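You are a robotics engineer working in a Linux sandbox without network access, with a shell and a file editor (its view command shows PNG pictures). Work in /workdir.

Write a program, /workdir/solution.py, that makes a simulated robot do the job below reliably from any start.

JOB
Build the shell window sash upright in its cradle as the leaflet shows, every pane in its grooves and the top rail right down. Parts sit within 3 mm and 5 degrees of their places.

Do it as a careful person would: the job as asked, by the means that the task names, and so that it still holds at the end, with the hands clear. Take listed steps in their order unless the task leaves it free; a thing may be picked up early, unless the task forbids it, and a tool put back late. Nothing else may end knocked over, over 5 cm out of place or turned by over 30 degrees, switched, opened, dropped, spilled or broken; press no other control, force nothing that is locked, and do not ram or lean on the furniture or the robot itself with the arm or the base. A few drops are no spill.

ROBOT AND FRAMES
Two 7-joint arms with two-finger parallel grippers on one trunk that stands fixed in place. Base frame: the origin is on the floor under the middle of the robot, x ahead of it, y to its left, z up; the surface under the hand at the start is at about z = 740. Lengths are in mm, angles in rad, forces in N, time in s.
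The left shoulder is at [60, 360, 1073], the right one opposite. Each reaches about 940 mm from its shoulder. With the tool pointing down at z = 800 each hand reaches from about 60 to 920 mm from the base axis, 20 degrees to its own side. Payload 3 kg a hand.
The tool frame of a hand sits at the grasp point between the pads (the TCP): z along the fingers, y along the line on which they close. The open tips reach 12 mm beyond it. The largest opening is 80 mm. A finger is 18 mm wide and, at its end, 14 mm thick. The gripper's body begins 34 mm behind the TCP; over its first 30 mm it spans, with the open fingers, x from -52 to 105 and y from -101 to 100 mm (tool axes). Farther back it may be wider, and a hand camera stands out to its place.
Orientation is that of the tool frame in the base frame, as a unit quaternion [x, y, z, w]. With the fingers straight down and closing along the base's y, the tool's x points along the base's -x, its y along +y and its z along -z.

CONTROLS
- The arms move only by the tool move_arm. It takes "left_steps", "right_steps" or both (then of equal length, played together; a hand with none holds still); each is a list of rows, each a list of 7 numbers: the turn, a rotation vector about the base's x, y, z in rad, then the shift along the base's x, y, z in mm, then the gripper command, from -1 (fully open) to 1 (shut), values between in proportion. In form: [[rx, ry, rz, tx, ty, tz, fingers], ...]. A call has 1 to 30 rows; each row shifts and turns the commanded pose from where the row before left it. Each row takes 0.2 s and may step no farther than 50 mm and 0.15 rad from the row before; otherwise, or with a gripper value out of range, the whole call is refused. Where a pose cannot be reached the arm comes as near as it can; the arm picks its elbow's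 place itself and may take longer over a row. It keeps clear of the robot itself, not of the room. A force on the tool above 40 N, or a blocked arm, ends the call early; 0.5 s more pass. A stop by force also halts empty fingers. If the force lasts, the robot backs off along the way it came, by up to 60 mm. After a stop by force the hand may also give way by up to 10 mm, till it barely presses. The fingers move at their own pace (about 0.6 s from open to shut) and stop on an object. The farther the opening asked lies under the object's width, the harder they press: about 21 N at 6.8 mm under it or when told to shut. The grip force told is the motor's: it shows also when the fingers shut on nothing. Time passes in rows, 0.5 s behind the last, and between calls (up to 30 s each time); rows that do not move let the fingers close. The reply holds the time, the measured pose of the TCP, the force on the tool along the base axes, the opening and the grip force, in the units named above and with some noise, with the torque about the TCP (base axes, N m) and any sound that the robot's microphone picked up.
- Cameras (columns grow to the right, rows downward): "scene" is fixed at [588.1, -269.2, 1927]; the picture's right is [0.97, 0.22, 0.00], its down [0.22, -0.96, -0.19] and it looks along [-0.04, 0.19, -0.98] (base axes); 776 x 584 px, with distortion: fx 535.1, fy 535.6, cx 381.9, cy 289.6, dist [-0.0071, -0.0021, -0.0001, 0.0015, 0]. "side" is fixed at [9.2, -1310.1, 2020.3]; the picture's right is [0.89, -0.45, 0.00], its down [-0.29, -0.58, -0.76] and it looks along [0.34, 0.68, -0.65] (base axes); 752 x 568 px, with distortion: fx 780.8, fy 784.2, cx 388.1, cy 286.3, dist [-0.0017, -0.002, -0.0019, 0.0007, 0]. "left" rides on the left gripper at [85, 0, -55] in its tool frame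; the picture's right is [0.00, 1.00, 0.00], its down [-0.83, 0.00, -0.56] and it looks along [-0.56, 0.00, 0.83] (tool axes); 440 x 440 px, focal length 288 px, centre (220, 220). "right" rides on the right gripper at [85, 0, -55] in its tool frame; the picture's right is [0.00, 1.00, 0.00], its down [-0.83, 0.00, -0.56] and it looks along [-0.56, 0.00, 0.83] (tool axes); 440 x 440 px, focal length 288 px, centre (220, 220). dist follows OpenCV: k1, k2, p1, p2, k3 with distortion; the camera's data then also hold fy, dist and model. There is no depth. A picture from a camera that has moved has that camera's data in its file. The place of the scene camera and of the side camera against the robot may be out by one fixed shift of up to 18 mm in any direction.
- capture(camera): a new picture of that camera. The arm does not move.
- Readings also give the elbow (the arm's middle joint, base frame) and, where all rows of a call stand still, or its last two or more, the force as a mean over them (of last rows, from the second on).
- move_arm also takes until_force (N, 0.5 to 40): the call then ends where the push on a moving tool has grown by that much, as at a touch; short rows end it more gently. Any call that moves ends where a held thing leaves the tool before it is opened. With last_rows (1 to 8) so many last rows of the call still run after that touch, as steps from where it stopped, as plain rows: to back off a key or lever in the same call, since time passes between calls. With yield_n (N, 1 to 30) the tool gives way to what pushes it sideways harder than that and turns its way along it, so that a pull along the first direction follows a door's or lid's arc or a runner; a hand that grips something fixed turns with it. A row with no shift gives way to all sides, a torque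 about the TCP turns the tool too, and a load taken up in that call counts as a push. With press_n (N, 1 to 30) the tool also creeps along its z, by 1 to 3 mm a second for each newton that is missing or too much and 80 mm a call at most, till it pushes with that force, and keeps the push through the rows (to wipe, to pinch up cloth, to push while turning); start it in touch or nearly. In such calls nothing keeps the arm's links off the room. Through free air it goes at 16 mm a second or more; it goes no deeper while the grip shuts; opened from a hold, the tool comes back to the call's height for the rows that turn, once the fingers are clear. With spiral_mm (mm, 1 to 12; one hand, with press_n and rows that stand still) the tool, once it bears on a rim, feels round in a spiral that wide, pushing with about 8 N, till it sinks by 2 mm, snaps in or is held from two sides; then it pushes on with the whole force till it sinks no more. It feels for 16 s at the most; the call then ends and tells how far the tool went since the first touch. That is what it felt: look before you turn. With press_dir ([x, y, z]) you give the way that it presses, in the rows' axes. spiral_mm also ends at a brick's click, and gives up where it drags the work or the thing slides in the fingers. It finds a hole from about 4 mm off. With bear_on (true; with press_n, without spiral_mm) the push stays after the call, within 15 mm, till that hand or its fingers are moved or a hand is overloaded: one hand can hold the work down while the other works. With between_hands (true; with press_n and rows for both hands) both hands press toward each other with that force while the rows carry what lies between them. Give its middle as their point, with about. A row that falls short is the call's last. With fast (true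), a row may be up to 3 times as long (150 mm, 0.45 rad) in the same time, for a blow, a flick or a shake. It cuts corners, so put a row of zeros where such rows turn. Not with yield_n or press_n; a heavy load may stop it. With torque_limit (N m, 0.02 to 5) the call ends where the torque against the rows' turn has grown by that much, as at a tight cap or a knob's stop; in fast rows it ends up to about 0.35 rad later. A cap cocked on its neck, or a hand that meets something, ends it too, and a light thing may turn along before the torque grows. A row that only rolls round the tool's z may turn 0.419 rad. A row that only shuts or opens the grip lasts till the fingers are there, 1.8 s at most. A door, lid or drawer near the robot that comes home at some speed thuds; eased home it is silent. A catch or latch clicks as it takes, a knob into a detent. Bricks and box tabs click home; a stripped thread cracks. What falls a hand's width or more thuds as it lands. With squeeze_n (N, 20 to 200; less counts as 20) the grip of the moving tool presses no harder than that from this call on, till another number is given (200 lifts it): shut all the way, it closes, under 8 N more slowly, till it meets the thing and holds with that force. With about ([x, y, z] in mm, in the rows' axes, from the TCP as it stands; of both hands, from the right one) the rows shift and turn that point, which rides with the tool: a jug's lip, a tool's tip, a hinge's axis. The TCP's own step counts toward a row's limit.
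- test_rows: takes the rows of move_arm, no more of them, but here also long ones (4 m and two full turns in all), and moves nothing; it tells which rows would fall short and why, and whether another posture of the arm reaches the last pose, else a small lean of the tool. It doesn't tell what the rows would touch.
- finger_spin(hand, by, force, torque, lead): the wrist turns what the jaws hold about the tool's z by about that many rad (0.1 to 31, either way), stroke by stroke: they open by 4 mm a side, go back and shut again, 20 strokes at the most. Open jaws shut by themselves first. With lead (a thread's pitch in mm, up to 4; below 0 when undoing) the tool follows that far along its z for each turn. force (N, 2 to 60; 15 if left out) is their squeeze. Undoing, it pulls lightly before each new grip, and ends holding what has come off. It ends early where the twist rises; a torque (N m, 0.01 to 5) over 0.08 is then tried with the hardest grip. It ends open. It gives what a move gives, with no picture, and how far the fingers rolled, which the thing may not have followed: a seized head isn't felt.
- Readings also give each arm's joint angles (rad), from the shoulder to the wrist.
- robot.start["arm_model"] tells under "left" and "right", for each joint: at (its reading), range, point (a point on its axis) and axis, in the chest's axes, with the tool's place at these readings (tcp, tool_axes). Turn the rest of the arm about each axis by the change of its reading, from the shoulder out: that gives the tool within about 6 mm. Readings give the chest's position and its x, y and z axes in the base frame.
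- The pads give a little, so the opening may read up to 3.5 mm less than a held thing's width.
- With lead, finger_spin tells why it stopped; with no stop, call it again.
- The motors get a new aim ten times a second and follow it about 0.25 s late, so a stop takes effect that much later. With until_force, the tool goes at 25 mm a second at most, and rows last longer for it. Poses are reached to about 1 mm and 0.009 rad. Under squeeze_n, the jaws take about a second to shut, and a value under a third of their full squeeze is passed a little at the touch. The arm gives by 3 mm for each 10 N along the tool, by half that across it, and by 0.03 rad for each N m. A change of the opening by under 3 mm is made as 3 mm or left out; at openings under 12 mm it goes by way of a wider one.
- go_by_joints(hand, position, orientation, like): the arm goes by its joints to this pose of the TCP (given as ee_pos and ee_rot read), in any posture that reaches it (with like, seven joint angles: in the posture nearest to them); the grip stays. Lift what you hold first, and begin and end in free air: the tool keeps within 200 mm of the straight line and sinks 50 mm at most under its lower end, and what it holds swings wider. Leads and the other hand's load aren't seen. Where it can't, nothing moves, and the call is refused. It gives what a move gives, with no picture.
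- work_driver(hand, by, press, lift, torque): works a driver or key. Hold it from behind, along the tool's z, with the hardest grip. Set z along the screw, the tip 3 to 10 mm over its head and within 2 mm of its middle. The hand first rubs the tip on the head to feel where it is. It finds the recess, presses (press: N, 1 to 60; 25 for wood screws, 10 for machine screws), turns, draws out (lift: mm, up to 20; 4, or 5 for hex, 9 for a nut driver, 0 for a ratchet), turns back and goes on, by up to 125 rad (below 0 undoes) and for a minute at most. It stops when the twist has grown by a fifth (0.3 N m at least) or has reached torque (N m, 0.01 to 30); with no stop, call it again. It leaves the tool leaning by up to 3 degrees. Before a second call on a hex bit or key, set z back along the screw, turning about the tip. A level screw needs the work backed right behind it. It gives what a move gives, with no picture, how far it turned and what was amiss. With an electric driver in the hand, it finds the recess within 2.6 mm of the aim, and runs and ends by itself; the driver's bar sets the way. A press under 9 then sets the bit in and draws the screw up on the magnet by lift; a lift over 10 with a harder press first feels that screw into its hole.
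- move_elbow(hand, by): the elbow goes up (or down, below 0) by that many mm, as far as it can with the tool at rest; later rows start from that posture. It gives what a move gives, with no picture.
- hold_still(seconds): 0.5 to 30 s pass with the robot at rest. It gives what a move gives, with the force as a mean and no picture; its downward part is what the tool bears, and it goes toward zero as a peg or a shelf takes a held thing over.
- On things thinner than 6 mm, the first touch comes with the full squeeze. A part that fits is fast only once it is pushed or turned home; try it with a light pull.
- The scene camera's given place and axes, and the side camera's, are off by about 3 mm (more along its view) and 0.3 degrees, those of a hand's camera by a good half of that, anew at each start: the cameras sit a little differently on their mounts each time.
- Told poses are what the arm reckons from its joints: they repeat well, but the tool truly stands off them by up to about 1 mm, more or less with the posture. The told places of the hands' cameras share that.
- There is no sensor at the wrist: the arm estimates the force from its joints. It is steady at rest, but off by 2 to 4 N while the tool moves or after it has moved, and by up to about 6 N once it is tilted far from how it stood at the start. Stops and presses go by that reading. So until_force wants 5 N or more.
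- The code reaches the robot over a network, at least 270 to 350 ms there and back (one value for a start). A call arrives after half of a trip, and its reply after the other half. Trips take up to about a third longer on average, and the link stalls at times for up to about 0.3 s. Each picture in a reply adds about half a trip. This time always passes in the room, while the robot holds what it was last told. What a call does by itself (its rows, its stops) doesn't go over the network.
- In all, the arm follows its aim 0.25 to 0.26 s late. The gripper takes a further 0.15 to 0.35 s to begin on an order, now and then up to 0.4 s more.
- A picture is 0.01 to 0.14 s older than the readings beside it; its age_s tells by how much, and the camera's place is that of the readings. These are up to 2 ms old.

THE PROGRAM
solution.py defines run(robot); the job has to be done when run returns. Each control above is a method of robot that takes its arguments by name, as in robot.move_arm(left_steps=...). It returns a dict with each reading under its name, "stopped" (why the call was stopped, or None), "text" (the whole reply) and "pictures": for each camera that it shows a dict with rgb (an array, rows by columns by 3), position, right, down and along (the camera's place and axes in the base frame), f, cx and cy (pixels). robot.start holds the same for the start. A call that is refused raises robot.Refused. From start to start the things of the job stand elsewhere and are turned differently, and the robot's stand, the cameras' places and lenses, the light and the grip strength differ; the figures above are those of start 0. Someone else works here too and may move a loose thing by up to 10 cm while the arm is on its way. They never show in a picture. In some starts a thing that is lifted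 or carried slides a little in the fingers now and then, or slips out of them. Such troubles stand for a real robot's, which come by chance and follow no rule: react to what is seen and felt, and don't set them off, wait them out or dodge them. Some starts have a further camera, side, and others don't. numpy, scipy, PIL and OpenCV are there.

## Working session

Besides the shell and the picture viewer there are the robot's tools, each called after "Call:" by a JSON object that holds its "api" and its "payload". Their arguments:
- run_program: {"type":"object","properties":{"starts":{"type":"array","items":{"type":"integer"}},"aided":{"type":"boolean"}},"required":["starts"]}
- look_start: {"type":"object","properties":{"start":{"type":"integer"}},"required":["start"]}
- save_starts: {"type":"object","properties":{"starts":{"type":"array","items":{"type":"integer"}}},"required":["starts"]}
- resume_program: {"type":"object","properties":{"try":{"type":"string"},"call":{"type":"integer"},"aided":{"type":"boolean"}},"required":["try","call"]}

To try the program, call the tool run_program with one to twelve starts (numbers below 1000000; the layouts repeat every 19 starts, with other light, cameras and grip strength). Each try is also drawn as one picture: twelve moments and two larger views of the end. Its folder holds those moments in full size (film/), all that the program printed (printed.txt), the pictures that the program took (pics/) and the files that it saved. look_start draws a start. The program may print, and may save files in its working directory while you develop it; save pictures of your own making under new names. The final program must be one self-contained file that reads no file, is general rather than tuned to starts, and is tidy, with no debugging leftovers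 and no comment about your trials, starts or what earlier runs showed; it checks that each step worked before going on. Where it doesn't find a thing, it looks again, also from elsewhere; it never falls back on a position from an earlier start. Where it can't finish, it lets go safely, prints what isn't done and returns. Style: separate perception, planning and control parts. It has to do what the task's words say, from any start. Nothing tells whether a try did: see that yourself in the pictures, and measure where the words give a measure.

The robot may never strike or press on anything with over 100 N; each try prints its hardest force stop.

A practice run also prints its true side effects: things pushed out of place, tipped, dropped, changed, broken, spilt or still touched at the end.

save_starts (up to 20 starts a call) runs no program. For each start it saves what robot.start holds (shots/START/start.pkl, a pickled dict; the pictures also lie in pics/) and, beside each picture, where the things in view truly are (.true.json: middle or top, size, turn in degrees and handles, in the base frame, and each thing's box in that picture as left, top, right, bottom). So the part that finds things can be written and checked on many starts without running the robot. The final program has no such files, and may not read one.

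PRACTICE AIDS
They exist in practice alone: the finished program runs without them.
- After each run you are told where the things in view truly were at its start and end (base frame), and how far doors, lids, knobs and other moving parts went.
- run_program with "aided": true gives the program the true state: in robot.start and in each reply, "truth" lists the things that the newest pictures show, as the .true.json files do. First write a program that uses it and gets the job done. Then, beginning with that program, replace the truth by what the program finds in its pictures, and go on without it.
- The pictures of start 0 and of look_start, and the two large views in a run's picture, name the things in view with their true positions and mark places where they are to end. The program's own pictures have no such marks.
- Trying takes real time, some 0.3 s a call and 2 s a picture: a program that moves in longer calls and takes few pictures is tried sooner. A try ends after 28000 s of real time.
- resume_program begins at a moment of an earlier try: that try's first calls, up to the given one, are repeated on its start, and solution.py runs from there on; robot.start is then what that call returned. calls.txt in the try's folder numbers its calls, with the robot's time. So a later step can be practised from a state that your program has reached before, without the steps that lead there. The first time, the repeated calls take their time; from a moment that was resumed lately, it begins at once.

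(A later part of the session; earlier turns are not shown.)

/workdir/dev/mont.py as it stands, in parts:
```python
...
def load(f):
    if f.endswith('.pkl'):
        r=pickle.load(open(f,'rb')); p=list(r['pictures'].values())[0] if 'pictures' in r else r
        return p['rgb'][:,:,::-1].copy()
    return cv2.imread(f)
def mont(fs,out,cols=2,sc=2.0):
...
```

```bash
cd /workdir && ls && ls src dev && cat src/00_head.py src/10_geometry.py
```

```text
dev
pics
runs
shots
solution.py
src
start0
v
dev:
ba.py
base.py
collect.py
fing.npy
meas.py
mont.py
mount0_right.npy
t1.py
t2.py
t3.py
util.py

src:
00_head.py
10_geometry.py
20_fit.py
"""Builds the shell window sash in its cradle.

The order is the leaflet's: bottom rail, stiles, mullions, lower panes, short
bars, upper panes, top rail.  Lengths are in mm, angles in rad, and a pose is
a 4 x 4 matrix.  The parts of the file:

  geometry    poses, and the shapes of the parts and of the hand
  perception  finds things in pictures and fits their shapes to edges
  planning    arm kinematics, clearance, grips and paths
  control     moves the arms and works through the job, checking each step
"""
import itertools

import cv2
import numpy as np
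from scipy.spatial import ConvexHull, cKDTree
from scipy.spatial.transform import Rotation


# =============================================================================
# Geometry
# =============================================================================

TABLE = 740.0
SIGNS = (-1, 1)
deg = np.radians


def shift(x=0.0, y=0.0, z=0.0):
    pose = np.eye(4)
    pose[:3, 3] = x, y, z
    return pose


def turn(x=0.0, y=0.0, z=0.0):
    """The pose that turns by this rotation vector."""
    pose = np.eye(4)
    pose[:3, :3] = cv2.Rodrigues(np.array([x, y, z], float))[0]
    return pose


def twist(six):
    return shift(*six[:3]) @ turn(*six[3:])


def inverse(pose):
    back = np.eye(4)
    back[:3, :3] = pose[:3, :3].T
    back[:3, 3] = -pose[:3, :3].T @ pose[:3, 3]
    return back


def apply(pose, points):
    return np.asarray(points, float) @ pose[:3, :3].T + pose[:3, 3]


def rotvec(matrix):
    return Rotation.from_matrix(matrix[:3, :3]).as_rotvec()


def difference(pose, other):
    """Shift and turn from one pose to the other, in the first one's axes."""
    step = inverse(pose) @ other
    return np.r_[step[:3, 3], rotvec(step)]


def heading(pose):
    return np.arctan2(pose[1, 0], pose[0, 0])


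def wrap(angle):
    return (angle + np.pi) % (2 * np.pi) - np.pi


def corners(xs, ys, zs):
    return np.array(list(itertools.product(xs, ys, zs)), float)


def box(x, y, z):
    return corners((-x, x), (-y, y), (-z, z))


def chain(points):
    return list(zip(points[:-1], points[1:]))


def ring(points):
    return chain(list(points) + [points[0]])


def rectangle(xs, ys, z):
    return ring([(xs[0], ys[0], z), (xs[1], ys[0], z), (xs[1], ys[1], z), (xs[0], ys[1], z)])


def mirrored(things, axes):
    """The point lists together with their mirror images along the named axes."""
    things = [np.array(thing, float) for thing in things]
    for name in axes:
        flip = np.array([-1.0 if name == axis else 1.0 for axis in "xyz"])
        things += [thing * flip for thing in things]
    return things


def box_edges(xs, ys, zs):
    posts = [((x, y, zs[0]), (x, y, zs[1])) for x in xs for y in ys]
    return rectangle(xs, ys, zs[0]) + rectangle(xs, ys, zs[1]) + posts


class Shape:
    """A thing as convex solids (its bulk) and line segments (its visible edges)."""

    def __init__(self, solids, edges=(), spacing=1.2):
        self.solids = [np.array(solid, float) for solid in solids]
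        self.planes = [np.unique(ConvexHull(solid).equations.round(6), axis=0) for solid in self.solids]
        self.corners = np.vstack(self.solids)
        self.low, self.high = self.corners.min(0), self.corners.max(0)
        points, tangents = [np.zeros((0, 3))], [np.zeros((0, 3))]
        for start, end in np.array(edges, float):
            length = np.linalg.norm(end - start)
            count = max(1, int(length / spacing))
            points.append(start + np.outer((np.arange(count) + 0.5) / count, end - start))
            tangents.append(np.tile((end - start) / length, (count, 1)))
        self.points, self.tangents = np.vstack(points), np.vstack(tangents)

    def distance(self, points):
        """About how far points, given in the shape's frame, lie outside it."""
        return np.min([(points @ p[:, :3].T + p[:, 3]).max(1) for p in self.planes], axis=0)

    def hides(self, eye, points):
        """Which of the points lie behind the shape as seen from the eye."""
        hidden = np.zeros(len(points), bool)
        rays = points - eye
        for planes in self.planes:
            height = planes[:, :3] @ eye + planes[:, 3] + 0.08
            slope = rays @ planes[:, :3].T
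            slope[np.abs(slope) < 1e-9] = 1e-9
            meet = -height / slope
            enter = np.where(slope < 0, meet, 0).max(1)
            leave = np.where(slope > 0, meet, 1).min(1)
            hidden |= np.maximum(enter, 0) < np.minimum(leave, 1)
        return hidden


# A wooden part's frame: x along it, y across its grooves, z out of a grooved face.
RAIL_HALF = (176.0, 13.0, 14.0)
UPRIGHT_HALF = 93.5
SHOULDER = 66.4
PANE_HALF = 33.0
SLOTS = (-157.0, -76.0, 0.0, 76.0, 157.0)


def rail_shape(mullion=76.0, stile=157.0, short=4.7, long=9.7, across=6.1, mouth=2.55):
    x, y, z = RAIL_HALF
    stops = [short, mullion - short, mullion + short, stile - long, stile + long, x]
    edges = [((0, y, z), (x, y, z)), ((x, y, 0), (x, y, z)), ((x, mouth, z), (x, y, z))]
    edges += [((a, mouth, z), (b, mouth, z)) for a, b in zip(stops[::2], stops[1::2])]
    edges += [((a, across, z), (b, across, z)) for a, b in zip([0] + stops[1:-1:2], stops[::2])]
    edges += [((a, mouth, z), (a, across, z)) for a in stops[:-1]]
    return Shape([box(x, y, z)], mirrored(edges, "xyz"), 1.5)


def upright_shape(y, z, tenon_z, tenon_y=6.05, shoulder=SHOULDER, taper=6.0, lead=2.4, groove=1.6, flare=3.7):
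    neck, tip_y, tip_z = UPRIGHT_HALF - taper, tenon_y - lead, tenon_z - lead
    edges = chain([(0, y, z), (shoulder, y, z), (shoulder, y, 0)])
    edges += chain([(0, groove, z), (shoulder - 7, groove, z), (shoulder, flare, z), (shoulder, y, z)])
    edges += chain([(shoulder, tenon_y, tenon_z), (neck, tenon_y, tenon_z), (UPRIGHT_HALF, tip_y, tip_z)])
    edges += chain([(UPRIGHT_HALF, 0, tip_z), (UPRIGHT_HALF, tip_y, tip_z), (UPRIGHT_HALF, tip_y, 0)])
    core = np.vstack([box(neck, tenon_y, tenon_z), box(UPRIGHT_HALF, tip_y, tip_z)])
    return Shape([box(shoulder, y, z), core], mirrored(edges, "xyz"))


def bar_shape(x=29.7, y=10.0, z=7.0, mouth=2.6):
    edges = chain([(0, y, z), (x, y, z), (x, y, 0)]) + chain([(0, mouth, z), (x, mouth, z), (x, y, z)])
    return Shape([box(x, y, z), box(32.6, 1.0, 3.5)], mirrored(edges, "xyz"), 0.9)


def pane_shape(half=PANE_HALF, y=0.6, clip=1.6):
    """A pane's frame: x and z along its edges, y out of its face."""
    outline = [(0, y, half), (half - clip, y, half), (half, y, half - clip), (half, y, 0)]
    return Shape([np.vstack(mirrored([outline], "xyz"))], mirrored(chain(outline), "xyz"))


def cradle_shape(x=198.5, y=42.5, floor=15.0, top=35.0, stop=176.6, cheek=115.4, gap=13.3, outer=30.0, lead=3.0):
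    """The cradle's frame: on the table under its middle, x along it."""
    edges = chain([(0, y, floor), (x, y, floor), (x, 0, floor)]) + chain([(0, y, 0), (x, y, 0), (x, 0, 0)])
    edges += [((x, y, 0), (x, y, floor))]
    edges += chain([(x, 0, top), (x, outer, top), (stop + lead, outer, top), (stop + lead, 0, top)])
    edges += rectangle((cheek, stop), (gap + lead, outer), top)
    edges += chain([(x, outer, top), (x, outer, floor), (cheek, outer, floor), (cheek, outer, top)])
    edges += chain([(cheek, outer, floor), (cheek, gap, floor), (cheek, gap, top - 5), (stop, gap, top - 5)])
    cheeks = np.vstack([corners((cheek, stop), (gap, outer), (floor, top - 5)),
                        corners((cheek, stop), (gap + lead, outer), (top,))])
    ends = np.vstack([corners((stop, x), (-outer, outer), (floor, top - 5)),
                      corners((stop + lead, x), (-outer, outer), (top,))])
    solids = [corners((-x, x), (-y, y), (0, floor))] + mirrored([cheeks], "xy") + mirrored([ends], "x")
    return Shape(solids, mirrored(edges, "xy"), 1.5)


def rack_shape(x=90.0, y=106.0, top=20.0):
    """The rack's frame: on the table under its middle, x along its slots."""
    spans = (-x, x), (-y, y), (0, top)
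    return Shape([corners(*spans)], box_edges(*spans), 2.0)


SHAPES = {
    "rail": rail_shape(),
    "stile": upright_shape(13.0, 13.0, 9.7),
    "mullion": upright_shape(10.0, 8.0, 4.7),
    "bar": bar_shape(),
    "pane": pane_shape(),
    "cradle": cradle_shape(),
    "rack": rack_shape(),
}
RACK_SLOTS = [shift(x, y, 6.0 + PANE_HALF) for x in (-44, 44) for y in (-84, -28, 28, 84)]


def fingers_shape(opening):
    """Both fingers in the tool frame, a little oversized."""
    inner = opening / 2
    tip = corners((-9.5, 9.5), (inner, inner + 14), (-2.5, 12.5))
    stem = np.vstack([corners((-10, 10), (inner + 7, inner + 14), (-2,)),
                      corners((-11, 11), (inner + 14, inner + 27), (-16, -36))])
    root = corners((-11, 11), (inner, inner + 27), (-21, -36))
    return Shape(mirrored([tip, stem, root], "y"))
```

```bash
cd /workdir && cat src/20_fit.py dev/util.py dev/mont.py dev/collect.py dev/base.py
```

```text
# =============================================================================
# Perception: pictures and the fitting of shapes to their edges
# =============================================================================

CAMERA_IN_TOOL = shift(85, 0, -55) @ turn(y=-np.arctan2(0.5607, 0.828)) @ turn(z=np.pi / 2)


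class View:
    """A picture, the pose of its camera, and what stands in front of the lens."""

    def __init__(self, picture, mount=np.eye(4), opening=None):
        told = np.eye(4)
        told[:3] = np.column_stack([picture[key] for key in ("right", "down", "along", "position")])
        told[:3, :3] = Rotation.from_matrix(told[:3, :3]).as_matrix()
        self.pose = told @ mount
        self.tool = told @ inverse(CAMERA_IN_TOOL)
        self.eye = self.pose[:3, 3]
        self.focal = np.array([picture["f"], picture.get("fy", picture["f"])])
        self.centre = np.array([picture["cx"], picture["cy"]]) - 0.5
        self.rgb = picture["rgb"].astype(np.float32)
        self.smooth = cv2.GaussianBlur(self.rgb, (0, 0), 0.6)
        self.size = np.array(self.rgb.shape[1::-1])
        self.screens = [] if opening is None else [(fingers_shape(opening), self.tool)]

    def project(self, points):
        local = apply(inverse(self.pose), points)
        return local[..., :2] / np.maximum(local[..., 2:], 1.0) * self.focal + self.centre

    def rays(self, pixels):
        flat = (np.asarray(pixels, float) - self.centre) / self.focal
        return np.concatenate([flat, np.ones_like(flat[..., :1])], -1) @ self.pose[:3, :3].T

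    def on_level(self, pixels, z):
        rays = self.rays(pixels)
        return self.eye + rays * ((z - self.eye[2]) / np.minimum(rays[..., 2:], -1e-3))

    def sees(self, points, screens=(), border=3):
        """Which points are in the picture and behind none of the (shape, pose) screens."""
        pixels = self.project(points)
        seen = ((pixels > border) & (pixels < self.size - 1 - border)).all(1)
        seen &= (points - self.eye) @ self.pose[:3, 2] > 10
        for shape, pose in list(screens) + self.screens:
            if seen.any():
                back = inverse(pose)
                seen[seen] = ~shape.hides(apply(back, self.eye), apply(back, points[seen]))
        return seen

    def sample(self, image, pixels):
        pixels = pixels.astype(np.float32)
        return cv2.remap(image, pixels[..., 0], pixels[..., 1], cv2.INTER_LINEAR, borderMode=cv2.BORDER_REPLICATE)


class Probes:
    """Short scans across the edges that a shape at a pose should show in a view."""

    STEP = 0.5

    def __init__(self, shape, pose, view, screens, reach):
        points = apply(pose, shape.points)
        keep = np.flatnonzero(view.sees(points, [(shape, pose)] + list(screens)))
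        pixels = view.project(points[keep])
        along = view.project(points[keep] + 0.2 * shape.tangents[keep] @ pose[:3, :3].T) - pixels
        along /= np.linalg.norm(along, axis=1, keepdims=True) + 1e-9
        normals = along[:, ::-1] * (1, -1)
        chosen = self.uncrowded(pixels, normals)
        self.local, self.pixels, self.normals = shape.points[keep][chosen], pixels[chosen], normals[chosen]
        self.count = len(chosen)
        self.offsets = np.arange(-reach, reach + 0.01, self.STEP)
        self.slopes = np.zeros((self.count, 6))
        self.strength = np.zeros((self.count, len(self.offsets)), np.float32)
        if self.count:
            for axis, size in enumerate((0.1, 0.1, 0.1, 0.001, 0.001, 0.001)):
                moved = view.project(apply(pose @ twist(np.eye(6)[axis] * size), self.local))
                self.slopes[:, axis] = ((moved - self.pixels) * self.normals).sum(1) / size
            self.strength = self.scan(view, along[chosen])

    @staticmethod
    def uncrowded(pixels, normals):
        """Spread out probes that have no second edge running close beside them."""
        if not len(pixels):
            return np.zeros(0, int)
        first, second = cKDTree(pixels).query_pairs(3.0, output_type="ndarray").T
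        gap = np.abs(((pixels[first] - pixels[second]) * normals[first]).sum(1))
        close = (gap > 0.8) & (gap < 2.2) & (np.abs((normals[first] * normals[second]).sum(1)) > 0.9)
        free = np.setdiff1d(np.arange(len(pixels)), np.r_[first[close], second[close]])
        return free[np.unique((pixels[free] / 2.5).astype(int), axis=0, return_index=True)[1]]

    def scan(self, view, along):
        """The relative change of colour across the edge, at each offset."""
        steps = np.arange(-2, len(self.offsets) + 2) * self.STEP + self.offsets[0]
        line = self.pixels[:, None] + steps[:, None] * self.normals[:, None]
        colour = sum(view.sample(view.smooth, line + side * along[:, None]) for side in (-1.2, 0, 1.2)) / 3
        change = np.linalg.norm(colour[:, 3:-1] - colour[:, 1:-3], axis=2)
        return change / (0.25 * cv2.blur(colour.mean(2), (9, 1))[:, 2:-2] + 25)


class Fit:
    """Where a shape was found, and how well the pictures bear that out."""

    def __init__(self, pose, support=0.0, count=0, spread=None):
        self.pose, self.support, self.count, self.spread = pose, support, count, spread

    def good(self, support=0.55, count=25):
        return self.support >= support and self.count >= count


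def edge_peaks(strength):
    """Edge candidates along the scans: their weights and their sub-step offsets."""
    left, middle, right = strength[:, :-2], strength[:, 1:-1], strength[:, 2:]
    nearby = cv2.dilate(strength, np.ones((1, 11), np.uint8))[:, 1:-1]
    peak = (middle > left) & (middle >= right) & (middle > 0.055) & (middle > 0.4 * nearby)
    weight = np.where(peak, middle / (middle + 0.12), 0).astype(np.float32)
    fraction = np.where(peak, 0.5 * (left - right) / np.minimum(left - 2 * middle + right, -1e-6), 0)
    return np.pad(weight, ((0, 0), (1, 1))), np.pad(fraction, ((0, 0), (1, 1)))


def best_shift(slopes, weight, sigma):
    """Searches, coarse to fine, for the change of pose that puts most probes on edges."""
    rng = np.random.default_rng(0)
    some = rng.permutation(len(slopes))[:400]
    slopes, weight = slopes[some], weight[some]
    middle, rows = weight.shape[1] // 2, np.arange(len(some))
    pixel = 1 / (np.sqrt((slopes ** 2).mean(0)) + 1e-6)
    tries = np.vstack([np.zeros(6), rng.normal(size=(3000, 6)) * sigma * 1.3])
    for blur in (2.5, 1.6, 1.0, 0.7):
        taps = np.exp(-0.5 * (np.arange(-12, 13) * Probes.STEP / blur) ** 2)
        padded = np.pad(weight, ((0, 0), (12, 12)))
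        field = np.max([tap * padded[:, k:k + weight.shape[1]] for k, tap in enumerate(taps)], axis=0)
        index = np.clip(np.rint(tries @ slopes.T / Probes.STEP).astype(int) + middle, 0, 2 * middle)
        score = field[rows, index].mean(1) - 0.002 * ((tries / (sigma + 1e-9)) ** 2).sum(1)
        best = tries[np.argsort(-score)[:60]]
        jitter = rng.normal(size=(1200, 6)) * np.minimum(0.5 * sigma, 0.5 * blur * pixel)
        tries = np.vstack([best, np.repeat(best, 20, axis=0) + jitter])
    return best[0]


def match_edges(probes):
    """The offset of the nearest edge at each probe, and its weight (0 for none)."""
    weight, fraction = edge_peaks(np.vstack([p.strength for p in probes]))
    offsets = probes[0].offsets
    pick = (weight * np.exp(-0.5 * (offsets / 1.3) ** 2)).argmax(1)
    rows = np.arange(len(pick))
    return offsets[pick] + fraction[rows, pick] * Probes.STEP, weight[rows, pick]


def fit_shape(shape, guess, sigma, views, screens=(), search=True):
    """Fits a shape to edges.  sigma: how far off the guess may be, in its own axes (mm, degrees)."""
    sigma = np.r_[sigma[:3], deg(sigma[3:])].astype(float)

    def probe(pose, reach):
        return [Probes(shape, pose, view, screens, reach) for view in views]

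    pose = guess
    probes = probe(pose, 3)
    if sum(p.count for p in probes) < 8:
        return Fit(guess)
    if search:
        swing = np.sqrt(((np.vstack([p.slopes for p in probes]) * sigma) ** 2).sum(1))
        probes = probe(pose, int(np.clip(3 * np.percentile(swing, 90), 4, 45)))
        weight = edge_peaks(np.vstack([p.strength for p in probes]))[0]
        pose = pose @ twist(best_shift(np.vstack([p.slopes for p in probes]), weight, sigma))
    prior = np.diag(1 / (sigma + 1e-6) ** 2)
    for scale in (1.2, 0.8, 0.6, 0.5, 0.5):
        probes = probe(pose, 4)
        slopes = np.vstack([p.slopes for p in probes])
        if len(slopes) < 8:
            return Fit(guess)
        miss, weight = match_edges(probes)
        trust = 0.5 * weight / (1 + (miss / scale) ** 2) ** 2
        normal = slopes.T @ (slopes * trust[:, None]) + prior
        pose = pose @ twist(np.linalg.solve(normal, slopes.T @ (trust * miss) - prior @ difference(guess, pose)))
    support = np.mean((weight > 0) & (np.abs(miss) < 0.9))
    return Fit(pose, support, len(slopes), np.sqrt(np.diag(np.linalg.inv(normal))))

import pickle,glob,numpy as np,cv2,sys,json
sys.path.insert(0,'/workdir/dev')
from mont import mont
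def load_src(upto='99'):
    ns={}
    for f in sorted(glob.glob('/workdir/src/*.py')):
        if f.split('/')[-1][:2]<=upto: exec(compile(open(f).read(),f,'exec'),ns)
    return ns
def cap(run,n):
    r=pickle.load(open(glob.glob(f'/workdir/runs/{run}*/cap_{n:03d}*')[0],'rb')); return list(r['pictures'].values())[0]
def overlay(S,view,items,sc=2,screens=()):
    im=cv2.resize(view.rgb[:,:,::-1].astype('u1'),None,fx=sc,fy=sc,interpolation=cv2.INTER_CUBIC)
    for shape,pose in items:
        p=S['Probes'](shape,pose,view,list(screens)+[i for i in items if i[1] is not pose],4)
        if not p.count: continue
        miss,w=S['match_edges']([p])
        for q,m,ww in zip(p.pixels,miss,w):
            c=(0,255,0) if ww>0 and abs(m)<0.9 else (0,0,255)
            cv2.circle(im,tuple(np.rint(((q+0.5)*sc-0.5)*16).astype(int)),12,c,-1,cv2.LINE_AA,4)
    return im
import sys,cv2,numpy as np,pickle,glob
def load(f):
    if f.endswith('.pkl'):
        r=pickle.load(open(f,'rb')); p=list(r['pictures'].values())[0] if 'pictures' in r else r
        return p['rgb'][:,:,::-1].copy()
    return cv2.imread(f)
def mont(fs,out,cols=2,sc=2.0):
    ims=[]
    for f in fs:
        im=load(f) if isinstance(f,str) else f
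        im=cv2.resize(im,None,fx=sc,fy=sc,interpolation=cv2.INTER_CUBIC)
        if isinstance(f,str): cv2.putText(im,f.split('/')[-1],(5,16),0,0.5,(0,255,255),1)
        ims.append(im)
    H=max(i.shape[0] for i in ims); W=max(i.shape[1] for i in ims)
    rows=(len(ims)+cols-1)//cols
    o=np.zeros((rows*H,cols*W,3),np.uint8)
    for k,i in enumerate(ims): o[k//cols*H:k//cols*H+i.shape[0],k%cols*W:k%cols*W+i.shape[1]]=i
    cv2.imwrite(out,o)
if __name__=='__main__':
    mont(sys.argv[4:],sys.argv[1],int(sys.argv[2]),float(sys.argv[3]))
import pickle
FLIP=np.diag([-1.,1,-1,1])
def tool_pose(p,yaw=0,tilt=0,roll=0): return shift(*p)@turn(z=yaw)@turn(y=tilt)@turn(x=roll)@FLIP
def run(robot):
    log=[]; pics=[]
    st={h:np.r_[robot.start[h+'_ee_pos'],0,0,0.] for h in('left','right')}
    def go(h,x):
        x=np.array(x,float); x[3:]=deg(x[3:]); d=x-st[h]
        n=int(max(1,np.ceil(np.linalg.norm(d[:3])/45),np.ceil(np.abs(d[3:]).sum()/0.14)))
        P=[st[h]+d*k/n for k in range(n+1)]; P=[tool_pose(p[:3],*p[3:]) for p in P]
        rows=[[*rotvec(b@inverse(a)),*(b[:3,3]-a[:3,3]),-1.] for a,b in zip(P,P[1:])]
        rows=[[float(v) for v in r] for r in rows]
        for k in range(0,n,30):
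            r=robot.move_arm(**{h+'_steps':rows[k:k+30]})
            log.append((h,P[k:k+31],{a:b for a,b in r.items() if a not in('pictures','truth')}))
            if r['stopped'] or 'short' in r['text']: print(r['text'])
        st[h]=x
    def look(h,x,y):
        yaw=180 if h=='right' else -180
        go(h,[x-40,y,1027,yaw,34.1,0]); r=robot.capture(camera=h); pics.append((h,r['pictures'][h],r.get('truth')))
    go('left',[250,520,1080,0,0,0])
    for x,y in [(740,-60),(400,-60),(400,-450),(740,-450)]: look('right',x,y)
    go('right',[250,-520,1080,0,0,0])
    for x,y in [(400,330),(740,330)]: look('left',x,y)
    go('left',[250,520,1080,0,0,0])
    r=robot.capture(camera='scene'); pics.append(('scene',r['pictures']['scene'],r.get('truth')))
    if abs(robot.start['left_ee_pos'][0]-562.6)<40:
        rng=np.random.default_rng(int(robot.start['left_ee_pos'][1]))
        for k in range(14):
            go('right',[rng.uniform(380,650),rng.uniform(-500,50),rng.uniform(930,1050),rng.uniform(-90,180),rng.uniform(-45,45),0])
    pickle.dump((robot.start,log,pics),open('survey.pkl','wb'))
import numpy as np, pickle
from scipy.spatial.transform import Rotation as Rot
DOWN=Rot.from_quat([0,1,0,0])
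class Bot:
    def __init__(s,robot):
        s.r=robot; s.last=robot.start
        s.p={h:np.array(robot.start[h+'_ee_pos'],float) for h in('left','right')}
        s.R={h:Rot.from_quat(robot.start[h+'_ee_rot']) for h in('left','right')}
        s.g={'left':-1.,'right':-1.}
        s.n=0
    def go(s,h,p=None,R=None,g=None,step=45,turn=0.14,**kw):
        p=s.p[h] if p is None else np.array(p,float)
        R=s.R[h] if R is None else R
        if g is not None: s.g[h]=g
        d=p-s.p[h]; w=(R*s.R[h].inv()).as_rotvec()
        n=int(max(1,np.ceil(np.linalg.norm(d)/step),np.ceil(np.linalg.norm(w)/turn)))
        rows=[[*map(float,w/n),*map(float,d/n),float(s.g[h])]]*n
        while rows:
            s.last=s.r.move_arm(**{h+'_steps':rows[:30]},**kw); rows=rows[30:]
            if s.last['stopped']: print('stopped',s.last['stopped']); break
        s.p[h]=p; s.R[h]=R
        e=np.array(s.last[h+'_ee_pos'])-p
        if s.last['stopped'] or np.linalg.norm(e)>3:
            print('off',e.round(1)); s.sync(h)
        return s.last
    def sync(s,h):
        s.p[h]=np.array(s.last[h+'_ee_pos'],float); s.R[h]=Rot.from_quat(s.last[h+'_ee_rot'])
    def cap(s,c,tag=''):
        r=s.r.capture(camera=c); s.last=r
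        pickle.dump(r,open(f'cap_{s.n:03d}_{c}{tag}.pkl','wb')); s.n+=1
        return r['pictures'][c]
def look_pose(cam,target,up=(0,0,1)):
    """tool pose which puts the hand camera at cam, looking at target"""
    cam=np.array(cam,float); a=np.array(target,float)-cam; a/=np.linalg.norm(a)
    r=np.cross(a,up); r/=np.linalg.norm(r); d=np.cross(a,r)
    C=np.array([[0,1,0],[-0.828,0,-0.5607],[-0.5607,0,0.828]]).T
    R=Rot.from_matrix(np.array([r,d,a]).T@C.T)
    return cam-R.apply([85,0,-55]),R
```

View /workdir/start0/pics/000_scene.png

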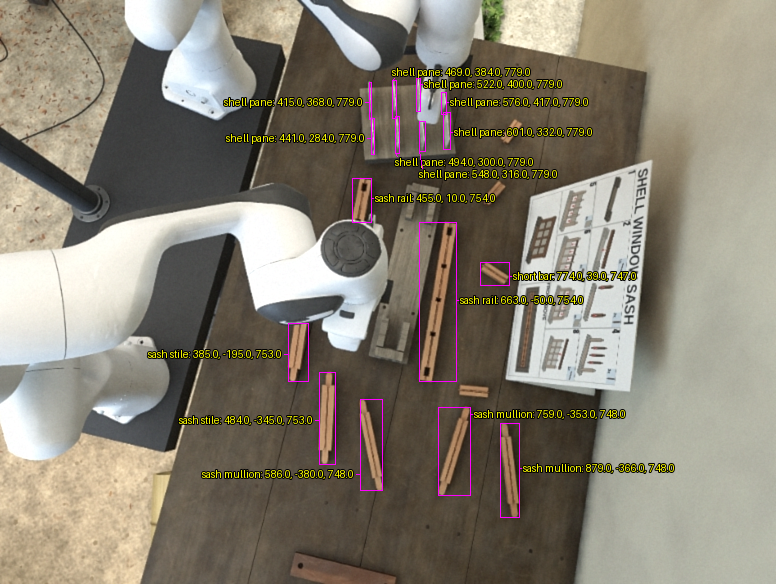

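```bash
cd /workdir && cat dev/t3.py && python -c "
import pickle,numpy as np
s=pickle.load(open('shots/0/start.pkl','rb'))
print(s.keys()); 
import pprint; pprint.pprint(s['arm_model'],width=200,compact=True)
print(s['pictures'].keys())
st,log,pics=pickle.load(open('runs/005_start0/survey.pkl','rb'))
print(log[0][2])
print([(c,None if t is None else len(t)) for c,p,t in pics])
"; ls shots/0 shots/0/pics; cat shots/0/pics/*scene.true.json | head -c 1500
```

```text
from util import *
S=load_src(); globals().update(S)
from scipy.optimize import least_squares
m=np.load('mount0_right.npy')
def toolview(pic,mount):
    v=View(pic,mount); v.pose=CAMERA_IN_TOOL@mount; v.eye=v.pose[:3,3]; return v
vo=toolview(cap('003',11),m); vc=toolview(cap('003',22),m)
def tri(a,b):
    a=np.array(a)/5.4-0.5+(5,290); b=(np.array(b)-(594,0))/5.4-0.5+(120,290)
    r=least_squares(lambda X:np.r_[vo.project(X*(1,-1,1)-(0,39.95,0))-a,vc.project(X*(1,-1,1))-b],[9,10,0.]); return r.x.round(2)
for n,a,b in [('A',(290,62),(932,64)),('B',(370,64),(1014,65)),('C',(146,294),(900,297)),('D',(245,293),(996,297)),('E',(116,296),(873,297)),('F',(261,296),(1017,298)),('G',(358,480),(1032,482))]:
    print(n,tri(a,b))
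E0=np.array([[(8.8,13.2,-4),(8.8,13.2,8)],[(8.8,8.3,-4),(8.8,8.3,8)],[(7.8,8.8,11),(7.8,12.5,11)],[(7.8,1,10.8),(7.8,7.5,10.8)],[(-8.8,0.5,-5.3),(-8.8,6.5,-5.3)],[(8,7.3,-5.3),(-8,7.3,-5.3)],
 [(8.8,15.5,-6),(9.3,21,-14)],[(-8.8,8,-6),(-9.3,15,-16)],[(8.8,8,-6),(9.3,15,-16)]],float)
def shape(E,w):
    return Shape([box(.01,.01,.01)],mirrored(list(E+(0,w/2,0)),'y'),0.7)
data=[(toolview(cap('003',n),m),79.9) for n in (0,6,9,11,12,13)]+[(vc,0.0)]*4
E=E0.copy()
for it in range(8):
    for k in range(len(E)):
        rows=[]
        for v,w in data:
            p=Probes(shape(E[k:k+1],w),np.eye(4),v,[],10)
            wt,fr=edge_peaks(p.strength); sc=max(1,6-it*1.5)
            pick=(wt*np.exp(-0.5*(p.offsets/sc)**2)).argmax(1); r=np.arange(p.count)
            miss=p.offsets[pick]+fr[r,pick]*.5; L=p.local.copy(); s=np.sign(L[:,1]); L[:,1]=abs(L[:,1])-w/2
            t=((L-E[k,0])@(E[k,1]-E[k,0]))/((E[k,1]-E[k,0])**2).sum()
            rows.append((v,w,s,t,p.pixels+miss[:,None]*p.normals,p.normals,wt[r,pick]))
        def res(x):
            x=x.reshape(2,3); o=[(x-E0[k]).ravel()/1.0]
            for v,w,s,t,tg,n,wt in rows:
                X=x[0]+t[:,None]*(x[1]-x[0])+(0,w/2,0); X[:,1]*=s
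                o.append(((v.project(X)-tg)*n).sum(1)*wt)
            return np.concatenate(o)
        r=least_squares(res,E[k].ravel(),loss='soft_l1',f_scale=0.5); E[k]=r.x.reshape(2,3)
        if it==7: print(k,E[k].round(2).tolist(),np.median(abs(r.fun)).round(2))
np.save('fing.npy',E)
out=[]
for s in range(19):
    d=pickle.load(open(f'../shots/{s}/start.pkl','rb'))
    for h in ('left','right'):
        v=toolview(d['pictures'][h],np.eye(4))
        f=fit_shape(shape(E,d[h+'_grip_width']),np.eye(4),(2,2,2,0.15,0.15,0.15),[v])
        x=difference(np.eye(4),f.pose); out.append(x)
        print(s,h,x[:3].round(2),np.degrees(x[3:]).round(2),round(f.support,2),f.count)
print(np.mean(out,0).round(3),np.std(out,0).round(3))
dict_keys(['stopped', 'text', 'time', 'left_ee_pos', 'left_ee_rot', 'left_ft_force', 'left_wrist_torque', 'left_grip_width', 'left_grip_force', 'left_joint angles', 'left_elbow', 'right_ee_pos', 'right_ee_rot', 'right_ft_force', 'right_wrist_torque', 'right_grip_width', 'right_grip_force', 'right_joint angles', 'right_elbow', 'chest position', 'chest axes', 'pictures', 'arm_model'])
{'left': {'at': [0.09407, -0.06877, 0.04712, 2.26771, 0.00332, 0.943, 0.13893],
          'axis': [[0.0, 0.0, -1.0], [0.0939, 0.9956, 0.0], [0.0684, -0.0064, -0.9976], [0.1406, 0.9901, 0.0032], [-0.8013, 0.1119, 0.5877], [0.1386, 0.9904, 0.0005], [0.0004, -0.0006, 1.0]],
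          'point': [[60.0, 360.0, 0.0], [60.0, 360.0, 0.0], [38.4, 362.0, 315.3], [119.9, 350.4, 320.9], [475.6, 300.5, 162.0], [475.6, 300.5, 162.0], [562.7, 288.3, 54.9]],
          'range': [[-2.86234, 2.86234], [-1.72788, 1.72788], [-2.86234, 2.86234], [0.10472, 3.03687], [-2.86234, 2.86234], [-0.57596, 3.12414], [-3.64774, 2.07694]],
          'slides': [False, False, False, False, False, False, False],
          'tcp': [562.6, 288.4, -45.1],
          'tool_axes': [[-1.0, 0.0001, 0.0004], [0.0001, 1.0, 0.0006], [-0.0004, 0.0006, -1.0]]},
 'right': {'at': [0.39584, -0.05201, 0.0918, 2.23594, 0.00593, 0.95731, 0.48415],
           'axis': [[0.0, 0.0, 1.0], [-0.3856, 0.9227, 0.0], [-0.0479, -0.02, 0.9986], [-0.4685, 0.8835, -0.0048], [0.7237, 0.3807, -0.5756], [-0.4654, 0.8851, 0.0001], [0.0, 0.0002, -1.0]],
           'point': [[60.0, -360.0, 0.0], [60.0, -360.0, 0.0], [44.8, -366.3, 315.6], [117.6, -327.7, 319.8], [437.3, -159.0, 166.3], [437.3, -159.0, 166.3], [515.2, -118.0, 59.3]],
           'range': [[-2.86234, 2.86234], [-1.72788, 1.72788], [-2.86234, 2.86234], [0.10472, 3.03687], [-2.86234, 2.86234], [-0.57596, 3.12414], [-3.64774, 2.07694]],
           'slides': [False, False, False, False, False, False, False],
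           'tcp': [515.2, -118.0, -40.7],
           'tool_axes': [[-1.0, 0.0, 0.0], [0.0, 1.0, 0.0002], [0.0, 0.0002, -1.0]]}}
dict_keys(['scene', 'right', 'left', 'side'])
{'stopped': None, 'text': "time: 2.5\nleft_ee_pos: [250.2, 519.2, 1079.1]\nleft_ee_rot: [0.001, 1.0, -0.002, 0.002]\nleft_ft_force: [0.4, -0.6, -0.6]\nleft_wrist_torque: [0.18, -0.01, 0.07]\nleft_grip_width: 79.9\nleft_grip_force: 0.1\nleft_joint angles: [-0.304, -1.105, -0.333, 2.861, -0.298, 1.37, -0.398]\nleft_elbow: [-184.1, 312.2, 1285.1]\nright_ee_pos: [515.4, -117.8, 1032.1]\nright_ee_rot: [0.0, 1.0, 0.0, 0.0]\nright_ft_force: [0.5, 0.4, 0.3]\nright_wrist_torque: [-0.05, 0.04, -0.03]\nright_grip_width: 79.9\nright_grip_force: 0.2\nright_joint angles: [0.396, -0.052, 0.093, 2.236, 0.007, 0.958, 0.483]\nright_elbow: [118.0, -328.1, 1392.9]\nleft joints allow a turn about the tool's z of: [3.84, -3.665]\nchest position: [0.2, -0.2, 1073.0]\nchest axes: [[1.0, 0.0001, -0.0002], [-0.0001, 1.0, 0.0], [0.0002, 0.0, 1.0]]", 'time': 2.5, 'left_ee_pos': [250.2, 519.2, 1079.1], 'left_ee_rot': [0.001, 1.0, -0.002, 0.002], 'left_ft_force': [0.4, -0.6, -0.6], 'left_wrist_torque': [0.18, -0.01, 0.07], 'left_grip_width': 79.9, 'left_grip_force': 0.1, 'left_joint angles': [-0.304, -1.105, -0.333, 2.861, -0.298, 1.37, -0.398], 'left_elbow': [-184.1, 312.2, 1285.1], 'right_ee_pos': [515.4, -117.8, 1032.1], 'right_ee_rot': [0.0, 1.0, 0.0, 0.0], 'right_ft_force': [0.5, 0.4, 0.3], 'right_wrist_torque': [-0.05, 0.04, -0.03], 'right_grip_width': 79.9, 'right_grip_force': 0.2, 'right_joint angles': [0.396, -0.052, 0.093, 2.236, 0.007, 0.958, 0.483], 'right_elbow': [118.0, -328.1, 1392.9], "left joints allow a turn about the tool's z of": [3.84, -3.665], 'chest position': [0.2, -0.2, 1073.0], 'chest axes': [[1.0, 0.0001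, -0.0002], [-0.0001, 1.0, 0.0], [0.0002, 0.0, 1.0]]}
[('right', None), ('right', None), ('right', None), ('right', None), ('left', None), ('left', None), ('scene', None)]
shots/0:
pics
start.pkl

shots/0/pics:
000_left.json
000_left.png
000_left.true.json
000_right.json
000_right.png
000_right.true.json
000_scene.json
000_scene.png
000_scene.true.json
000_side.json
000_side.png
000_side.true.json
{"time_s": 0.0, "things": [{"name": "sash rail", "centre": [455.0, 10.0, 754.0], "size": [352.0, 26.0, 28.0], "yaw": -87.0, "tilt": 0, "foot_top_z": [740.0, 768.0], "box": [352, 178, 371, 222]}, {"name": "sash rail", "centre": [663.0, -50.0, 754.0], "size": [352.0, 26.0, 28.0], "yaw": -88.0, "tilt": 0, "foot_top_z": [740.0, 768.0], "box": [419, 222, 456, 381]}, {"name": "sash stile", "centre": [385.0, -195.0, 753.0], "size": [187.0, 26.0, 26.0], "yaw": 96.0, "tilt": 0, "foot_top_z": [740.0, 766.0], "box": [288, 323, 308, 381]}, {"name": "sash mullion", "centre": [586.0, -380.0, 748.0], "size": [187.0, 20.0, 16.0], "yaw": -65.0, "tilt": 0, "foot_top_z": [740.0, 756.0], "box": [360, 399, 382, 490]}, {"name": "sash mullion", "centre": [879.0, -366.0, 748.0], "size": [187.0, 20.0, 16.0], "yaw": 107.0, "tilt": 0, "foot_top_z": [740.0, 756.0], "box": [500, 423, 519, 517]}, {"name": "sash mullion", "centre": [759.0, -353.0, 748.0], "size": [187.0, 20.0, 16.0], "yaw": -96.0, "tilt": 0, "foot_top_z": [740.0, 756.0], "box": [438, 407, 470, 495]}, {"name": "sash stile", "centre": [484.0, -345.0, 753.0], "size": [187.0, 26.0, 26.0], "yaw": -79.0, "tilt": 0, "foot_top_z": [740.0, 766.0], "box": [319, 372, 335, 464]}, {"name": "shell pane", "centre": [415.0, 368.0, 779.0], "size": [66.0, 66.0, 1.0], "yaw": -73.0, "tilt": 88, "foot_top_z": [746.0, 812.0], "box": [369, 82, 371, 119]}, {"name":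 "shell pane", "centre": [441.0, 284.0, 779.0], "size": [66.0, 66.0, 1.0], "yaw": -73.0, "tilt": 88,
```

```bash
cd /workdir && cat > dev/sv.py <<'EOF'
from util import *
def survey(s):
    return pickle.load(open(glob.glob(f'/workdir/runs/00[56]_start{s}/survey.pkl')[0],'rb'))
EOF
cd dev && python -c "
from sv import *
ims=[]
for s in range(1,13):
    st,log,pics=survey(s)
    im=pics[-1][1]['rgb'][:,:,::-1].copy(); im=cv2.resize(im,(776,584)); cv2.putText(im,str(s),(10,30),0,1,(0,255,255),2); ims.append(im)
mont(ims,'../v/a.png',4,0.62)
"
```

```text
(no output)
```

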